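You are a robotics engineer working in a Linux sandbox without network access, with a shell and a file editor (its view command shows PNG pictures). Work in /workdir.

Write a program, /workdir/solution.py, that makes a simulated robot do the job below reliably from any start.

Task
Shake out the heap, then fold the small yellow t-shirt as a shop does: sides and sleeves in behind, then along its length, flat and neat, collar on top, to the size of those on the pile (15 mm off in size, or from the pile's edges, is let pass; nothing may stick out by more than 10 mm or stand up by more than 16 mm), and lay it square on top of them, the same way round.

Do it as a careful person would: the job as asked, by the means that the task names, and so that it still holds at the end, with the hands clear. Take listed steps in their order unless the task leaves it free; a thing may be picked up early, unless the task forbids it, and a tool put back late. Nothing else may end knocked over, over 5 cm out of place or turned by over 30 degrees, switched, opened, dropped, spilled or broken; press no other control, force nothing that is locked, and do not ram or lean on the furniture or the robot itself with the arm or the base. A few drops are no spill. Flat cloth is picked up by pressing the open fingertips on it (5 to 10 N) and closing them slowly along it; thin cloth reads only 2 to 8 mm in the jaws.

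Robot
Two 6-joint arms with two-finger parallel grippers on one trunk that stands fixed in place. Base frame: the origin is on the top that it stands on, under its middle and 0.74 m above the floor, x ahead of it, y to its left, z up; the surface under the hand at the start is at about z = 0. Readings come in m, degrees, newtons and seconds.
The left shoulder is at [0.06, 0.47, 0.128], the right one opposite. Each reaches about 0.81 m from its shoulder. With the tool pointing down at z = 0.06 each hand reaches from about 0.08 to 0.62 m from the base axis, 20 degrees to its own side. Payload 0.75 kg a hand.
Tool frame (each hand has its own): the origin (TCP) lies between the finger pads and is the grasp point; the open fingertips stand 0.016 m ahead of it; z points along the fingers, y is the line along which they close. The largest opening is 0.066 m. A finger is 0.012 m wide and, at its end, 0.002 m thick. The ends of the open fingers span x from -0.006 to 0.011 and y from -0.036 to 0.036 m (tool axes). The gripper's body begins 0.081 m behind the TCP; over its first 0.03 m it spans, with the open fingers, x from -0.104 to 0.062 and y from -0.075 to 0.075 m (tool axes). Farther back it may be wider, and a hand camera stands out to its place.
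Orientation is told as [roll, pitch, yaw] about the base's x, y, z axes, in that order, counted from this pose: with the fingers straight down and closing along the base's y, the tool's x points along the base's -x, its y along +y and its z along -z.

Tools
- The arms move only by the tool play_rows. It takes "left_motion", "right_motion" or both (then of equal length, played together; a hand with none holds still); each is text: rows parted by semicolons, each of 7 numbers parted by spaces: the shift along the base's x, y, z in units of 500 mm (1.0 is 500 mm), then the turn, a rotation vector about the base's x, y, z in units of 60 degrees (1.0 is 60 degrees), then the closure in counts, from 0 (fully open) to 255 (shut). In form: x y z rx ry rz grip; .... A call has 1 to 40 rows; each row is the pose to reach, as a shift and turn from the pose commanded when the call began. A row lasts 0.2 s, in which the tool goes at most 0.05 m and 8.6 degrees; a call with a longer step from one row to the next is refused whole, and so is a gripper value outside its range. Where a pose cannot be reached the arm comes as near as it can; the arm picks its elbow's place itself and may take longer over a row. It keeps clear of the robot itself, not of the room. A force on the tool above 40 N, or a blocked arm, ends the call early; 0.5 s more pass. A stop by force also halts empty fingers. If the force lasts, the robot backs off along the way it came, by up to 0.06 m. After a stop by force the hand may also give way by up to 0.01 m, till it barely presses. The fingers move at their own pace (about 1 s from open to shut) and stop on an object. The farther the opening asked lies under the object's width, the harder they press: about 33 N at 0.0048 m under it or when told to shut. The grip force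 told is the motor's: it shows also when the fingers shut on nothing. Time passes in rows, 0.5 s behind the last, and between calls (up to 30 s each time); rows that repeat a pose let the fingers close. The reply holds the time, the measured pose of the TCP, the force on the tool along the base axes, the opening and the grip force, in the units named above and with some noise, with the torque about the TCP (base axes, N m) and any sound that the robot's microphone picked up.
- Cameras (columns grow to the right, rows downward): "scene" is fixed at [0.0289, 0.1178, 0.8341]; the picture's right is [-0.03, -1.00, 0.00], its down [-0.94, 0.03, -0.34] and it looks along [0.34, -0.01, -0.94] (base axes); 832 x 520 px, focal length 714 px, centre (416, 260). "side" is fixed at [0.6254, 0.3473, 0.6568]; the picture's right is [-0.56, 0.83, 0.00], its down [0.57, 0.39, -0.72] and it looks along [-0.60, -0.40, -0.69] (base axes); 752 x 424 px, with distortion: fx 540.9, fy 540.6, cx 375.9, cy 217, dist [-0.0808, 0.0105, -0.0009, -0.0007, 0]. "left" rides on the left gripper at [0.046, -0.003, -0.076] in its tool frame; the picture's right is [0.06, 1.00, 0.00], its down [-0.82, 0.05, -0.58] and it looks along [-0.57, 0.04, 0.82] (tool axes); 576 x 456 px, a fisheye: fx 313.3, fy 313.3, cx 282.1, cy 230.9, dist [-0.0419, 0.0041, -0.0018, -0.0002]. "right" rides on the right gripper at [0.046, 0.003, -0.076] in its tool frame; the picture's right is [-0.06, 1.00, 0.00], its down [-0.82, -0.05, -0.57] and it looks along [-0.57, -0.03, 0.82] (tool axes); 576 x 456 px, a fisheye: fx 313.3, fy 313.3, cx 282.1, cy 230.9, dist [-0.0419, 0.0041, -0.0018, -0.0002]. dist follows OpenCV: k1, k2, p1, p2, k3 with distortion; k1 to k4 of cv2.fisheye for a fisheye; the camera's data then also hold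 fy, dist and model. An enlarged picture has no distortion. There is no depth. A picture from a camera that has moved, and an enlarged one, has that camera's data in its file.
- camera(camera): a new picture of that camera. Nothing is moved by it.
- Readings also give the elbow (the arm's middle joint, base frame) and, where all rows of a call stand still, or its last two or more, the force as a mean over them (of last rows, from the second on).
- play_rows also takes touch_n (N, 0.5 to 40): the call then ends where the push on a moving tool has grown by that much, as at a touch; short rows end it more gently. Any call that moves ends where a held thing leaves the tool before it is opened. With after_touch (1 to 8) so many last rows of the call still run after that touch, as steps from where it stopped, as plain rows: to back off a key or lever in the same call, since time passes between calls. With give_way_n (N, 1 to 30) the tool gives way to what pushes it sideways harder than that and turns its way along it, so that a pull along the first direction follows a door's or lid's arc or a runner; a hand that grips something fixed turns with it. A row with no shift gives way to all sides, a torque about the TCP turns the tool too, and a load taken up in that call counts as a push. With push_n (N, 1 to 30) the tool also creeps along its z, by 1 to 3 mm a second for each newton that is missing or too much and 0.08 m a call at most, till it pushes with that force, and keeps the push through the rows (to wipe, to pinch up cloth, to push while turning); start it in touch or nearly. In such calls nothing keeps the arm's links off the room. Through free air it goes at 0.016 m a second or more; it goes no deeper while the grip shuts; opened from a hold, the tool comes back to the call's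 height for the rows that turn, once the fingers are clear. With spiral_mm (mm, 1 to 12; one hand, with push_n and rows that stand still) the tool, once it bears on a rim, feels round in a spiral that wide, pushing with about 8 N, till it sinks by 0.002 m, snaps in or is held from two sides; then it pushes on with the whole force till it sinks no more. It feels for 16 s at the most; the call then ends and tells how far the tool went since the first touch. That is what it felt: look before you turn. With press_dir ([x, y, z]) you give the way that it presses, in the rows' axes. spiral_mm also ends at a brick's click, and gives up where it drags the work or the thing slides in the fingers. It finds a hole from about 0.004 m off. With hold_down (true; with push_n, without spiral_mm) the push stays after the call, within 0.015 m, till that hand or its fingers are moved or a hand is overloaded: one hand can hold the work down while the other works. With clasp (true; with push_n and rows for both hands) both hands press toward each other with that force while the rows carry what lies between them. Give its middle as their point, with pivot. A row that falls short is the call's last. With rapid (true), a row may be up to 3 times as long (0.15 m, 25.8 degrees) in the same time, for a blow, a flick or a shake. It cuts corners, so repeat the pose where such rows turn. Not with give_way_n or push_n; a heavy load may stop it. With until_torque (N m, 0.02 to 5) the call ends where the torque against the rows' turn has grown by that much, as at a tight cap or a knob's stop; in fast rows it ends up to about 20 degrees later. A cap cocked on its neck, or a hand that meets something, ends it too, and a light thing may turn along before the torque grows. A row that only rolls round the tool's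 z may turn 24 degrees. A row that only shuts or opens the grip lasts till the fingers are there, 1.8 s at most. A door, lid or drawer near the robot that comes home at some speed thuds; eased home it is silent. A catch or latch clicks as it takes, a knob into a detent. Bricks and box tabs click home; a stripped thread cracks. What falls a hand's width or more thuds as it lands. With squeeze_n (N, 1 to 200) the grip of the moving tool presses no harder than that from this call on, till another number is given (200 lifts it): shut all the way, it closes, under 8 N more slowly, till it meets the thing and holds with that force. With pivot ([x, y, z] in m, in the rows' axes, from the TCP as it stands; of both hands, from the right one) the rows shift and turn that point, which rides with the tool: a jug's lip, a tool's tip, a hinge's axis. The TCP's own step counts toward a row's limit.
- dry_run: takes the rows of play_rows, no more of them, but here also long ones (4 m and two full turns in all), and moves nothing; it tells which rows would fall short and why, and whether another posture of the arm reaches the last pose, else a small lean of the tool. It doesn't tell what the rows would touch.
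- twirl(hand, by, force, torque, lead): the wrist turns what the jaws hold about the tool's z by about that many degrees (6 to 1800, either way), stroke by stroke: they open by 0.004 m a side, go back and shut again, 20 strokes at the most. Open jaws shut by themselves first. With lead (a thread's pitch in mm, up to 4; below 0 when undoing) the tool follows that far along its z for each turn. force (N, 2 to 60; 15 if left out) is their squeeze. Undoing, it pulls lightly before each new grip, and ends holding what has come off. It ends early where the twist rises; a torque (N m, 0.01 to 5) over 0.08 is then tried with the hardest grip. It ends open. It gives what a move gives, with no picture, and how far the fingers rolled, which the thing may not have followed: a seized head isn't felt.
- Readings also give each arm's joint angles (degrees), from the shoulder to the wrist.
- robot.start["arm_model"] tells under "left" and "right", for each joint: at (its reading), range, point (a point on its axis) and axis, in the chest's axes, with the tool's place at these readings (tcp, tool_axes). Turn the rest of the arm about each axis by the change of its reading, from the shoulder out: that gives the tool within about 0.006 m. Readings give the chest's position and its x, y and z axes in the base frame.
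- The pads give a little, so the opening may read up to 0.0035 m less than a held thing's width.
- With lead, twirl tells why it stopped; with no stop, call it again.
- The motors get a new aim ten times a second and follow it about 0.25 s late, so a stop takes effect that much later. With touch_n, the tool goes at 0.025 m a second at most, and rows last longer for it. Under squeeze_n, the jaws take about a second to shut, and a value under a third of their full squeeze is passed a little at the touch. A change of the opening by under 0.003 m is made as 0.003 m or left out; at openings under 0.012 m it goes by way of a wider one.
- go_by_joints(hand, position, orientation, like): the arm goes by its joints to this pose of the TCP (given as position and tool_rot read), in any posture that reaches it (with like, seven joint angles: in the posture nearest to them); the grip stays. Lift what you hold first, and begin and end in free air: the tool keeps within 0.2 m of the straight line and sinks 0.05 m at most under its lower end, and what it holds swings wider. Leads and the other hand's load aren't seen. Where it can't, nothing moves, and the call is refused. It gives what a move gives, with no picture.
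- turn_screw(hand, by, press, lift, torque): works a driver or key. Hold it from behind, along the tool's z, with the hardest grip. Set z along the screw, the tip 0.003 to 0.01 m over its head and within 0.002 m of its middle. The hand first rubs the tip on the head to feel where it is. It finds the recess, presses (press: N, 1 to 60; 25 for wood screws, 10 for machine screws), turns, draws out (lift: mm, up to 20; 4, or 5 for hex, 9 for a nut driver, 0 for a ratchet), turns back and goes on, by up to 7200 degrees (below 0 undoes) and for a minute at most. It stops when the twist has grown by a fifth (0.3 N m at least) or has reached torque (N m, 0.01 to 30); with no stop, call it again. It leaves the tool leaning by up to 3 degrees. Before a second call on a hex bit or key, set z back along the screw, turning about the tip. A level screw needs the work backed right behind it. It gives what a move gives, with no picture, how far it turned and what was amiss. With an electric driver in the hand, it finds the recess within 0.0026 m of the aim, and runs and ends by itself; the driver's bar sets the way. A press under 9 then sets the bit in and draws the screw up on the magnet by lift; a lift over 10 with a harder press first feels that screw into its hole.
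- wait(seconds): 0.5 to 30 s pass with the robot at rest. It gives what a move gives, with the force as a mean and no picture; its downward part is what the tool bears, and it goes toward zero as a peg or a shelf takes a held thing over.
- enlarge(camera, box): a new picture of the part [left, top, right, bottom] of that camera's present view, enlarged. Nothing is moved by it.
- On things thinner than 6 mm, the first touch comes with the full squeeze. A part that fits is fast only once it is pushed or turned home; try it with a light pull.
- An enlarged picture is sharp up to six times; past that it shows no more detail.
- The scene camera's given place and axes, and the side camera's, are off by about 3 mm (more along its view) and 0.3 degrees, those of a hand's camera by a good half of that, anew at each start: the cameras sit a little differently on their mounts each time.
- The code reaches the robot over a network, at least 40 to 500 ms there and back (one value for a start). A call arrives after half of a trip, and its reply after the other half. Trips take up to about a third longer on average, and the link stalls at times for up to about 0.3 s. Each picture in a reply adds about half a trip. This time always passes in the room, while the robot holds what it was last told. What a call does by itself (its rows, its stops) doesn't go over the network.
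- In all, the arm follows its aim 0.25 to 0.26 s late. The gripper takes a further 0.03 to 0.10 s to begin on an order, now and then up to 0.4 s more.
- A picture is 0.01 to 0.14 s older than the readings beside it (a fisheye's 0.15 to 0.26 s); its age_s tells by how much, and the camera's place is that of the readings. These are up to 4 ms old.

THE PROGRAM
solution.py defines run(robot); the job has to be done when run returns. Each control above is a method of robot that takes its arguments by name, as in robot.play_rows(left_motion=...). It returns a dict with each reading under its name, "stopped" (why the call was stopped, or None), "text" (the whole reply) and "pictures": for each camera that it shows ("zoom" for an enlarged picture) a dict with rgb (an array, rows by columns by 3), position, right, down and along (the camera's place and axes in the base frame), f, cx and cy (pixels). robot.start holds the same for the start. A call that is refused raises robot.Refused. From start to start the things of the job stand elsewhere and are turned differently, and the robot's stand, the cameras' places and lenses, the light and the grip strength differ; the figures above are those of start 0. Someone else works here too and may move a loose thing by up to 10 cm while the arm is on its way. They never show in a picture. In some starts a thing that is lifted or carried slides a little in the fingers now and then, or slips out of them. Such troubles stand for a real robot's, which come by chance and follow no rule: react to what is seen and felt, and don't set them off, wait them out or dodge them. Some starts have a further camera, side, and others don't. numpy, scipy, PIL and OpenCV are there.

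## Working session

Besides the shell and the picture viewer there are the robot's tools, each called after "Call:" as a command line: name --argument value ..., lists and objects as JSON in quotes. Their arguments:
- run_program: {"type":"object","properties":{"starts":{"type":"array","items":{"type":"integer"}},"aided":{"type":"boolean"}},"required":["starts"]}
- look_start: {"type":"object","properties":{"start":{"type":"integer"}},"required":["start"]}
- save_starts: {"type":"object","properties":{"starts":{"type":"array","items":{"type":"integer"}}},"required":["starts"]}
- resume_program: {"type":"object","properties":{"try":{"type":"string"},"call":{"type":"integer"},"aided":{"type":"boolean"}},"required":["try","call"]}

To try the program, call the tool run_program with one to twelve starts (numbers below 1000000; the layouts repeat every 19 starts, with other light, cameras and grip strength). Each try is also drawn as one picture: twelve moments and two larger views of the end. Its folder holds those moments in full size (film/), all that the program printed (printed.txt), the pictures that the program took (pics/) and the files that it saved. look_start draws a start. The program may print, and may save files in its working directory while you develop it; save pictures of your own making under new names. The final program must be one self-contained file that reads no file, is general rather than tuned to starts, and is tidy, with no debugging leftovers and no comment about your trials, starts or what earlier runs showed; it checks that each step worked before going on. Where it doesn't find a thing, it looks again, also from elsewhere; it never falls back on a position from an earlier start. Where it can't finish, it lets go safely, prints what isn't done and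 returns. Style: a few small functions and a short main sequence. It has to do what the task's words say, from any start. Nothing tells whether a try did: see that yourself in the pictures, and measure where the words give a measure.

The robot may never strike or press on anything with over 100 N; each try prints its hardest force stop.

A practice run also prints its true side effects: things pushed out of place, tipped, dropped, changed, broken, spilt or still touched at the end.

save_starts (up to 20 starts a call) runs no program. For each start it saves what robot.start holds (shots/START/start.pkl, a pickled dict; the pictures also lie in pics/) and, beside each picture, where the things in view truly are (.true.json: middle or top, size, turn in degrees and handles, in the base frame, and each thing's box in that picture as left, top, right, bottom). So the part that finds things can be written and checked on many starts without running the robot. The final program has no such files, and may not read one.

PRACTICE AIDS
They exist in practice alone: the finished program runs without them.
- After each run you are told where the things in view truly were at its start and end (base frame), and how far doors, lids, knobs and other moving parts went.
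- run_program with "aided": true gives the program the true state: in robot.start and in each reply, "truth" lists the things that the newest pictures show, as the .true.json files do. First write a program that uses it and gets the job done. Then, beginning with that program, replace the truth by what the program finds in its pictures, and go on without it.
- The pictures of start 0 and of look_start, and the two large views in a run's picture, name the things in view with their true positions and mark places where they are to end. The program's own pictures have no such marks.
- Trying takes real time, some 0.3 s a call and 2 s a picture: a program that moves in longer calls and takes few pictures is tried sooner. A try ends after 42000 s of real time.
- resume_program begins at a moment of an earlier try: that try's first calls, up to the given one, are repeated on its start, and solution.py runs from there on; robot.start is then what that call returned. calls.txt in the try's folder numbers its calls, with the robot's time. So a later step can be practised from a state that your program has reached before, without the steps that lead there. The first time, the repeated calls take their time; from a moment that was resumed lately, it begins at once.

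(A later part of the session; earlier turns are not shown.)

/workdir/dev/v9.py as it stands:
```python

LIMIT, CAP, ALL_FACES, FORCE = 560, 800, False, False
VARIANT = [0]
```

View /workdir/dev/m.png

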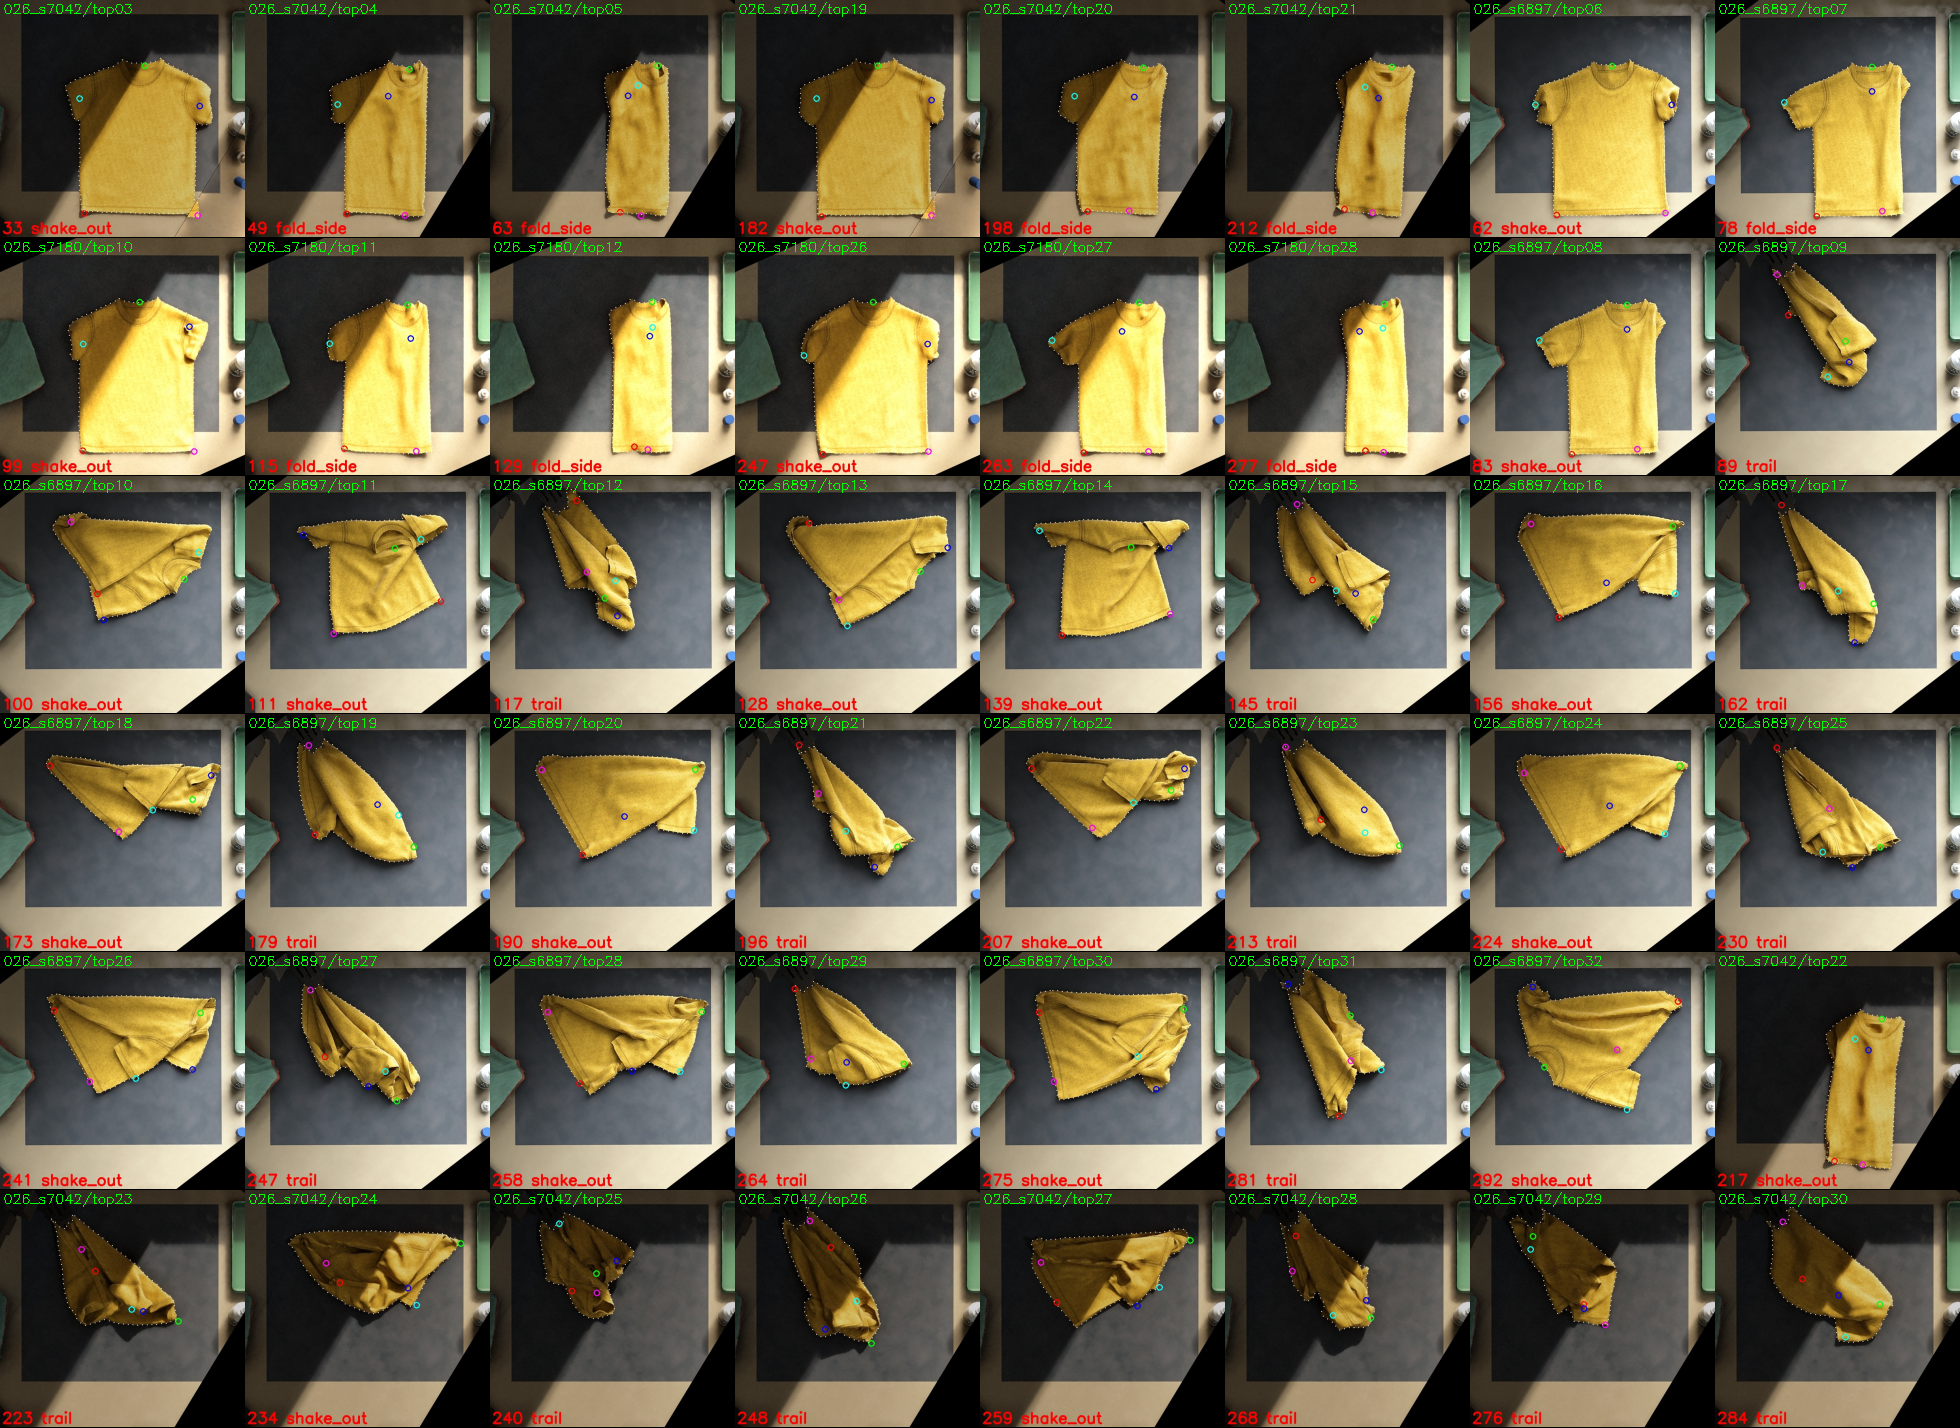

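```bash
cd /workdir; wc -l dev/core.py dev/job.py dev/dbg.py dev/v9.py; cat dev/core.py
```

```text
  384 dev/core.py
  447 dev/job.py
  122 dev/dbg.py
    3 dev/v9.py
  956 total
import cv2
import numpy as np
from scipy import ndimage, optimize
from scipy.spatial.transform import Rotation as Rot

HANDS = ('left', 'right')
SIDE = {'left': 1, 'right': -1}
DOWN = np.array([0.0, 0.0, -1.0])
TIP = 0.016                      # fingertips ahead of the TCP
UPPER, FORE, HAND = 0.306, 0.30, 0.20
JAWS = 0.066
LEANS = np.array(sorted(np.arange(-40, 100, 0.5), key=abs))


class Mishap(Exception):
    """A step did not go as planned."""


# ---------------------------------------------------------------- geometry

def unit(v):
    return np.asarray(v, float) / (np.linalg.norm(v, axis=-1, keepdims=True) + 1e-12)


def dist(a, b):
    return np.linalg.norm(np.subtract(a, b), axis=-1)


def heading(v):
    return np.degrees(np.arctan2(v[1], v[0]))


def toward(deg):
    return np.array([np.cos(np.radians(deg)), np.sin(np.radians(deg))])


def near_angle(deg, to, period=360):
    return to + (deg - to + period / 2) % period - period / 2


def placed(frame, points):
    """Points given as (ahead, left) in a frame (x, y, heading), in the base frame."""
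    return np.asarray(points) @ [toward(frame[2]), toward(frame[2] + 90)] + frame[:2]


def within(frame, points):
    return (np.asarray(points) - frame[:2]) @ np.transpose([toward(frame[2]), toward(frame[2] + 90)])


def close_to(frame, goal, metres, degrees):
    return dist(frame[:2], goal[:2]) < metres and abs(frame[2] - goal[2]) < degrees


def dotted(corners, gap=0.01):
    return np.vstack([np.linspace(a, b, max(1, round(dist(a, b) / gap)), endpoint=False)
                      for a, b in zip(corners[:-1], corners[1:])])


# ---------------------------------------------------------------- arms

def spot(xy, z, yaw, tilt=(0, 0)):
    """A waypoint: the fingertips' place, the yaw, and the way the fingers lean (degrees along x, y)."""
    return np.array([xy[0], xy[1], z, yaw, tilt[0], tilt[1]], float)


def tilted(tilt):
    return Rot.from_rotvec(np.asarray(tilt) @ [[0, -1, 0], [1, 0, 0]], degrees=True)


class Arms:
    """Moves the fingertips along waypoints, leaning the tool outward as far as the reach needs."""

    def __init__(self, robot):
        self.robot, self.reading = robot, robot.start
        self.shoulder = {h: np.add(robot.start['chest position'], robot.start['arm_model'][h]['point'][1])
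                         for h in HANDS}
        self.gap = {h: JAWS for h in HANDS}
        self.pose, self.spot = {}, {}
        for h in HANDS:
            self.take_reading(h)

    def fingertips(self, h):
        rot = Rot.from_euler('xyz', self.reading[h + '_tool_rot'], True)
        return self.reading[h + '_position'] + TIP * rot.apply(DOWN), rot

    def take_reading(self, h):
        tips, rot = self.fingertips(h)
        z = rot.apply(DOWN)
        tilt = unit(z[:2]) * np.degrees(np.arccos(min(1, -z[2])))
        yaw = (tilted(tilt).inv() * rot).as_rotvec(degrees=True)[2]
        self.pose[h], self.spot[h] = (tips - TIP * z, rot), spot(tips, tips[2], near_angle(yaw, self.azimuth(h, tips)), tilt)

    def assume(self, h, w):
        """Count further moves from this waypoint."""
        self.pose[h], self.spot[h] = self.pose_at(h, w), w

    def azimuth(self, h, xy):
        return heading(xy[:2] - self.shoulder[h][:2])

    def radius(self, h, xy):
        return dist(xy[:2], self.shoulder[h][:2])

    def pose_at(self, h, w):
        rots = tilted(w[4:] + LEANS[:, None] * toward(self.azimuth(h, w)))
        z = rots.apply(DOWN)
        wrist = w[:3] - (HAND + TIP) * z - self.shoulder[h]
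        d = np.linalg.norm(wrist, axis=1)
        rise = np.arcsin(wrist[:, 2] / d) + np.arccos(np.minimum(1, (UPPER ** 2 + d ** 2 - FORE ** 2) / (2 * UPPER * d)))
        elbow = UPPER * np.c_[unit(wrist[:, :2]) * np.cos(rise)[:, None], np.sin(rise)]
        beyond = np.maximum(0, d - 0.585)
        cramped = ((unit(wrist - elbow) * z).sum(1) < -0.5) | (rise > np.radians(111))
        k = np.argmin(beyond + cramped)
        return w[:3] - TIP * z[k] - beyond[k] * unit(wrist[k]), rots[k] * Rot.from_euler('z', w[3], True)

    def call(self, control, hands, **arguments):
        try:
            self.reading = control(**arguments)
        except self.robot.Refused as refusal:
            for h in hands:
                self.take_reading(h)
            raise Mishap(f'a move was refused: {refusal}')

    def play(self, rows, **options):
        """rows: for each hand a list of (waypoint, opening)."""
        empty = not any(map(self.holds, rows)) or 'push_n' in options
        for first in range(0, len(next(iter(rows.values()))), 40):
            motions = {}
            for h in rows:
                (p0, rot0), lines = self.pose[h], []
                for self.spot[h], self.gap[h] in rows[h][first:first + 40]:
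                    p, rot = self.pose[h] = self.pose_at(h, self.spot[h])
                    numbers = [*(p - p0) / 0.5, *(rot * rot0.inv()).as_rotvec(degrees=True) / 60]
                    lines.append(' '.join(f'{v:.5f}' for v in numbers) + f' {255 * (1 - self.gap[h] / JAWS):.0f}')
                motions[h + '_motion'] = '; '.join(lines)
            self.call(self.robot.play_rows, rows, **motions, **options)
            if self.reading['stopped'] or 'out of reach' in self.reading['text']:
                for h in rows:
                    self.take_reading(h)
            if self.reading['stopped'] and not (empty and 'left the tool' in self.reading['stopped']):
                raise Mishap(self.reading['stopped'])

    def move(self, ways, step=0.045, gap=None, **options):
        """ways: for each hand as many waypoints; step: the longest row, for all legs or leg by leg."""
        rows = {h: [self.spot[h]] for h in ways}
        most = np.radians(24 if options.get('rapid') else 8)
        for leg, longest in enumerate(np.broadcast_to(step, len(next(iter(ways.values()))))):
            for n in range(1, 80):
                lines = {h: np.linspace(rows[h][-1], ways[h][leg], n + 1) for h in ways}
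                poses = [[self.pose_at(h, w) for w in lines[h]] for h in ways]
                if all(dist(a[0], b[0]) <= longest and (b[1] * a[1].inv()).magnitude() <= most
                       for line in poses for a, b in zip(line, line[1:])):
                    break
            for h in ways:
                rows[h].extend(lines[h][1:])
        self.play({h: [(w, self.gap[h] if gap is None else gap) for w in rows[h][1:]] for h in ways}, **options)

    def jump(self, h, w):
        self.assume(h, w)
        p, rot = self.pose[h]
        self.call(self.robot.go_by_joints, [h], hand=h, position=p.tolist(), orientation=rot.as_euler('xyz', True).tolist())

    def holds(self, h):
        return 0.0004 < self.reading[h + '_grip_width'] and self.gap[h] == 0

    def lag(self, h):
        return np.r_[self.pose[h][0] - self.reading[h + '_position'], 0, 0, 0]


PARK = {'left': spot((0.28, 0.47), 0.2, 0), 'right': spot((0.2, -0.3), 0.2, 50)}


def raised(w, z):
    return spot(w, z, w[3], w[4:])


def park(arms, hands=HANDS):
    arms.move({h: [raised(arms.spot[h], max(0.13, arms.spot[h][2])), PARK[h]] for h in hands})
    for h in hands:
        arms.jump(h, PARK[h])


def let_go(arms, hands=HANDS, gap=0.04):
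    arms.play({h: [(arms.spot[h], gap)] for h in hands})


def clear_hands(arms):
    let_go(arms, gap=0.05)
    park(arms)


def rocked(w, degrees):
    return spot(w, w[2], w[3], w[4:] + degrees * toward(w[3] + 90))


def level(arms, h, w, play):
    """The waypoint, leant and if need be turned so that the fingertips are level and can rock by so many degrees."""
    def uneven(choice):
        return abs(sum(arms.pose_at(h, rocked(choice, degrees))[1].apply([0, 1, 0])[2] for degrees in (play, -play)))
    swing = near_angle(arms.azimuth(h, w), w[3], 180) - w[3]
    choices = [spot(w, w[2], yaw, w[4:] + lean * toward(yaw)) for yaw in w[3] + swing * np.linspace(0, 1, 7)
               for lean in sorted(range(-35, 36, 5), key=abs)]
    return next((c for c in choices if uneven(c) < (0.04 if play else 0.12)), w)


def settle(arms, spots):
    """Feel the cloth with either fingertip in turn; gives the waypoints at which both bear on it alike."""
    spots, felt = {h: w + arms.lag(h) * [1, 1, 0, 0, 0, 0] for h, w in spots.items()}, []
    arms.move({h: [raised(rocked(w, 7), w[2] + up) for up in (0.025, 0.011)] for h, w in spots.items()}, 0.01)
    for h, w in spots.items():
        arms.assume(h, rocked(w, 7))
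    for rows in [7] * 7, [3.5, 0, -3.5] + [-7] * 4:
        arms.move({h: [rocked(w, degrees) for degrees in rows] for h, w in spots.items()}, push_n=5, press_dir=DOWN.tolist())
        felt.append({h: arms.fingertips(h) for h in spots})
    for h, w in spots.items():
        (z0, slope0), (z1, slope1) = ((tips[h][0][2], tips[h][1].apply([0, 1, 0])[2]) for tips in felt)
        spots[h] = rocked(w, 7 * np.clip((z1 - z0) / (arms.gap[h] / 2 + 0.002) / (abs(slope1 - slope0) + 1e-6), -1, 1))
        note('settle', h, z0 * 1000, z1 * 1000, np.degrees([slope0, slope1]), spots[h][4:] - w[4:], (felt[1][h][0][:2] - w[:2]) * 1000)  # DBG
    touch_pictures(arms, spots)  # DBG
    return spots


def shut(arms, spots, push):
    for _ in range(3):
        arms.play({h: [(v, arms.gap[h]) for v in ((arms.spot[h] + w) / 2, w, w, w, w)] + [(w, 0)] for h, w in spots.items()},
                  push_n=push, press_dir=DOWN.tolist())
        if not arms.reading['stopped']:
            break


def pinch(arms, spots, gap=0.04, middle=None, evenly=False):
    """Press the open fingertips on the cloth and shut them; after a miss try wider, and nearer the middle if given."""
    spots = {h: level(arms, h, raised(w, w[2] + 0.003), 7 * evenly) for h, w in spots.items()}
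    arms.move({h: [raised(w, 0.13), raised(w, w[2] + 0.03), raised(w, w[2] + 0.03 * evenly)] for h, w in spots.items()},
              [0.048, 0.045, 0.015], gap)
    if evenly:
        spots = settle(arms, spots)
    for wider in 0.008, 0.016, 0.016:
        shut(arms, spots, 8)
        spots = {h: w for h, w in spots.items() if arms.reading[h + '_grip_width'] < 0.0012}
        if not spots:
            return
        arms.play({h: [(raised(w, w[2] + 0.045), opening) for opening in (0, 0, min(JAWS, gap + wider))] for h, w in spots.items()})
        if middle is not None:
            spots = {h: np.r_[w[:2] + 0.01 * unit(middle - w[:2]), w[2:]] for h, w in spots.items()}
        arms.move({h: [w] for h, w in spots.items()}, 0.015)
    raise Mishap('the fingers caught no cloth')


def posed(hold, frame, z=0, shift=(0, 0), tilt=(0, 0)):
    """The hands' waypoints for a hold, which gives them within a frame."""
    return {h: spot(placed(frame, w[:2] + shift), z, w[3] + frame[2], placed((0, 0, frame[2]), w[4:] + tilt))
            for h, w in hold.items()}


def carry(arms, hold, stations, step=0.04, trim=False, **options):
    """Move a hold through stations; trim makes up for how far the hands now trail their command."""
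    arms.move({h: [posed(hold, *station)[h] + trim * arms.lag(h) for station in stations] for h in hold}, step, **options)
    if any(arms.gap[h] == 0 and not arms.holds(h) for h in hold):
        raise Mishap('the cloth slipped from the fingers')


# ---------------------------------------------------------------- seeing

def project(cam, points):
    d = np.asarray(points, float) - cam['position']
    x, y, z = d @ cam['right'], d @ cam['down'], d @ cam['along']
    if cam.get('model') == 'fisheye':
        r = np.hypot(x, y) + 1e-9
        a = np.arctan2(r, z)
        s = a * np.polyval([*cam['dist'][::-1], 1], a * a) / r
    else:
        s = 1 / np.maximum(z, 1e-3)
        if cam.get('model') == 'radial':
            s = s * np.polyval([*cam['dist'][1::-1], 1], (x * x + y * y) * s * s)
    return np.stack([cam['f'] * x * s + cam['cx'], cam['f'] * y * s + cam['cy']], -1)


MAP_CORNER, MAP_SIZE = np.array([0.70, 0.65]), (900, 660)      # a plan of the table, 1 mm a pixel


def to_map(xy):
    return (MAP_CORNER - xy)[..., ::-1] * 1000


def from_map(uv):
    return MAP_CORNER - np.asarray(uv)[..., ::-1] / 1000


GRID = from_map(np.dstack(np.meshgrid(*map(np.arange, MAP_SIZE))))


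def plan_view(cam, z, grid=GRID):
    uv = project(cam, np.dstack([grid, np.full(grid.shape[:2], z)]))
    return cv2.remap(cam['rgb'], uv.astype('f4'), None, cv2.INTER_LINEAR)


def sample(plan, xy):
    return ndimage.map_coordinates(plan, np.moveaxis(to_map(xy), -1, 0)[::-1], order=1, mode='nearest')


def largest(maybe, sure):
    maybe = cv2.morphologyEx(maybe.astype('u1'), cv2.MORPH_OPEN, np.ones((3, 3)))
    n, parts = cv2.connectedComponents(cv2.morphologyEx(maybe, cv2.MORPH_CLOSE, np.ones((5, 5))))
    sizes = np.bincount(parts[sure & (parts > 0)], minlength=n)
    return ndimage.binary_fill_holes((parts == np.argmax(sizes)) & (sizes.max() > 2000))


def channels(rgb, blur):
    return cv2.GaussianBlur(rgb.astype('f4'), (0, 0), blur).transpose(2, 0, 1)


def yellowness(rgb, blur):
    r, g, b = channels(rgb, blur)
    return (np.minimum(r, g) - b) / (np.maximum(r, g) + 12) * ((g > 0.45 * r) & (g < 1.1 * r))


def yellow(plan, first):
    """The largest yellow patch; pale or glaring cloth counts where the table looked paler in the first plan."""
    now, table = yellowness(plan, 1), yellowness(first, 2)
    table[ndimage.maximum_filter(table, 21) > 0.45] = 0
    least = ndimage.maximum_filter(table, 7).clip(0.04) + np.interp(plan[..., 0], [170, 215], [0.2, 0.07])
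    return largest((now > 0.38) | (now > least) & (abs(GRID[..., 1] - 0.07) < 0.25), now > 0.38)


def green(plan, _):
    r, g, b = channels(plan, 2)
    tint = (g - 0.65 * r - 0.35 * b) / (g + 6)
    mask = (tint > np.median(tint[g > 0]) + 0.1) & (GRID[..., 1] > 0)
    return largest(mask, mask)


class Patch:
    """A shape on the table: its outline, and the distance from it (negative inside)."""

    def __init__(self, mask):
        self.area = mask.sum() / 1e6
        self.middle = GRID[mask].mean(0)
        self.outline = from_map(max(cv2.findContours(mask.astype('u1'), cv2.RETR_EXTERNAL, cv2.CHAIN_APPROX_NONE)[0], key=len)[:, 0])
        self.field = (ndimage.distance_transform_edt(~mask) - ndimage.distance_transform_edt(mask)) / 1000

    def off(self, xy):
        return sample(self.field, xy)

    def nearest(self, xy):
        return self.outline[np.argmin(dist(self.outline, xy))]

    def tip(self, score, inset=0.016):
        """A point just inside the outline where the score is highest."""
        end = self.outline[np.argmax(score)]
        return end + inset * unit(GRID[(dist(GRID, end) < 0.035) & (self.field < 0)].mean(0) - end)


class Pattern:
    """A symmetric outline, given by the named parts of its left half, in order from far to near."""

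    def __init__(self, **half):
        half = {name: dotted(corners, 0.005 if name == 'collar' else 0.012) for name, corners in half.items()}
        self.parts = {name: np.vstack([points, points * [1, -1]]) for name, points in half.items()}
        line = np.vstack(list(half.values()))
        beside = line + 0.022 * unit(np.gradient(line, axis=0)) @ [[0, -1], [1, 0]]
        self.points, self.around = (np.vstack([points, points * [1, -1]]) for points in (line, beside[::2]))

    def fit(self, patch, headings=range(-180, 180, 4)):
        """The frame in which the pattern best matches the patch, and how much of each part matches."""
        def misfit(angle):
            on, around = (placed((0, 0, angle), points) for points in (self.points, self.around))
            origins = np.vstack([patch.outline[::6] - anchor for anchor in (on[0], on[-1])])
            cost = (np.minimum(abs(patch.off(origins[:, None] + on)), 0.015).mean(1)
                    + np.clip(0.008 - patch.off(origins[:, None] + around), 0, 0.025).mean(1))
            return cost.min(), *origins[np.argmin(cost)], angle
        frame = optimize.least_squares(lambda f: patch.off(placed(f, self.points)), min(map(misfit, headings))[1:],
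                                       loss='cauchy', f_scale=0.004, x_scale=[0.01, 0.01, 3]).x
        return frame, {name: np.mean(abs(patch.off(placed(frame, part))) < 0.01) for name, part in self.parts.items()}


# The flat shirt as (ahead, left) from the top of its collar, and a folded one from its middle.
CUFF, ARMPIT, HEM = (-0.105, 0.232), (-0.168, 0.147), (-0.385, 0.145)
SHIRT = Pattern(collar=[(-0.011, 0), (-0.008, 0.03), (0, 0.05), (-0.012, 0.06), (-0.02, 0.077)],
                shoulders=[(-0.02, 0.077), (-0.042, 0.125), (-0.07, 0.18)],
                sleeves=[(-0.07, 0.18), CUFF, (-0.178, 0.184), ARMPIT], sides=[ARMPIT, HEM], hem=[HEM, (HEM[0], 0)])
BODY = Pattern(sides=[(-0.22, HEM[1]), HEM], hem=[HEM, (HEM[0], 0)])
FOLDED = Pattern(collar=[(0.089, 0), (0.09, 0.03), (0.094, 0.046), (0.087, 0.054), (0.08, 0.073), (0.068, 0.084)],
                 sides=[(0.068, 0.084), (0.053, 0.085), (-0.078, 0.08)],
                 fold=[(-0.078, 0.08), (-0.091, 0.066), (-0.098, 0.018), (-0.098, 0)])
```

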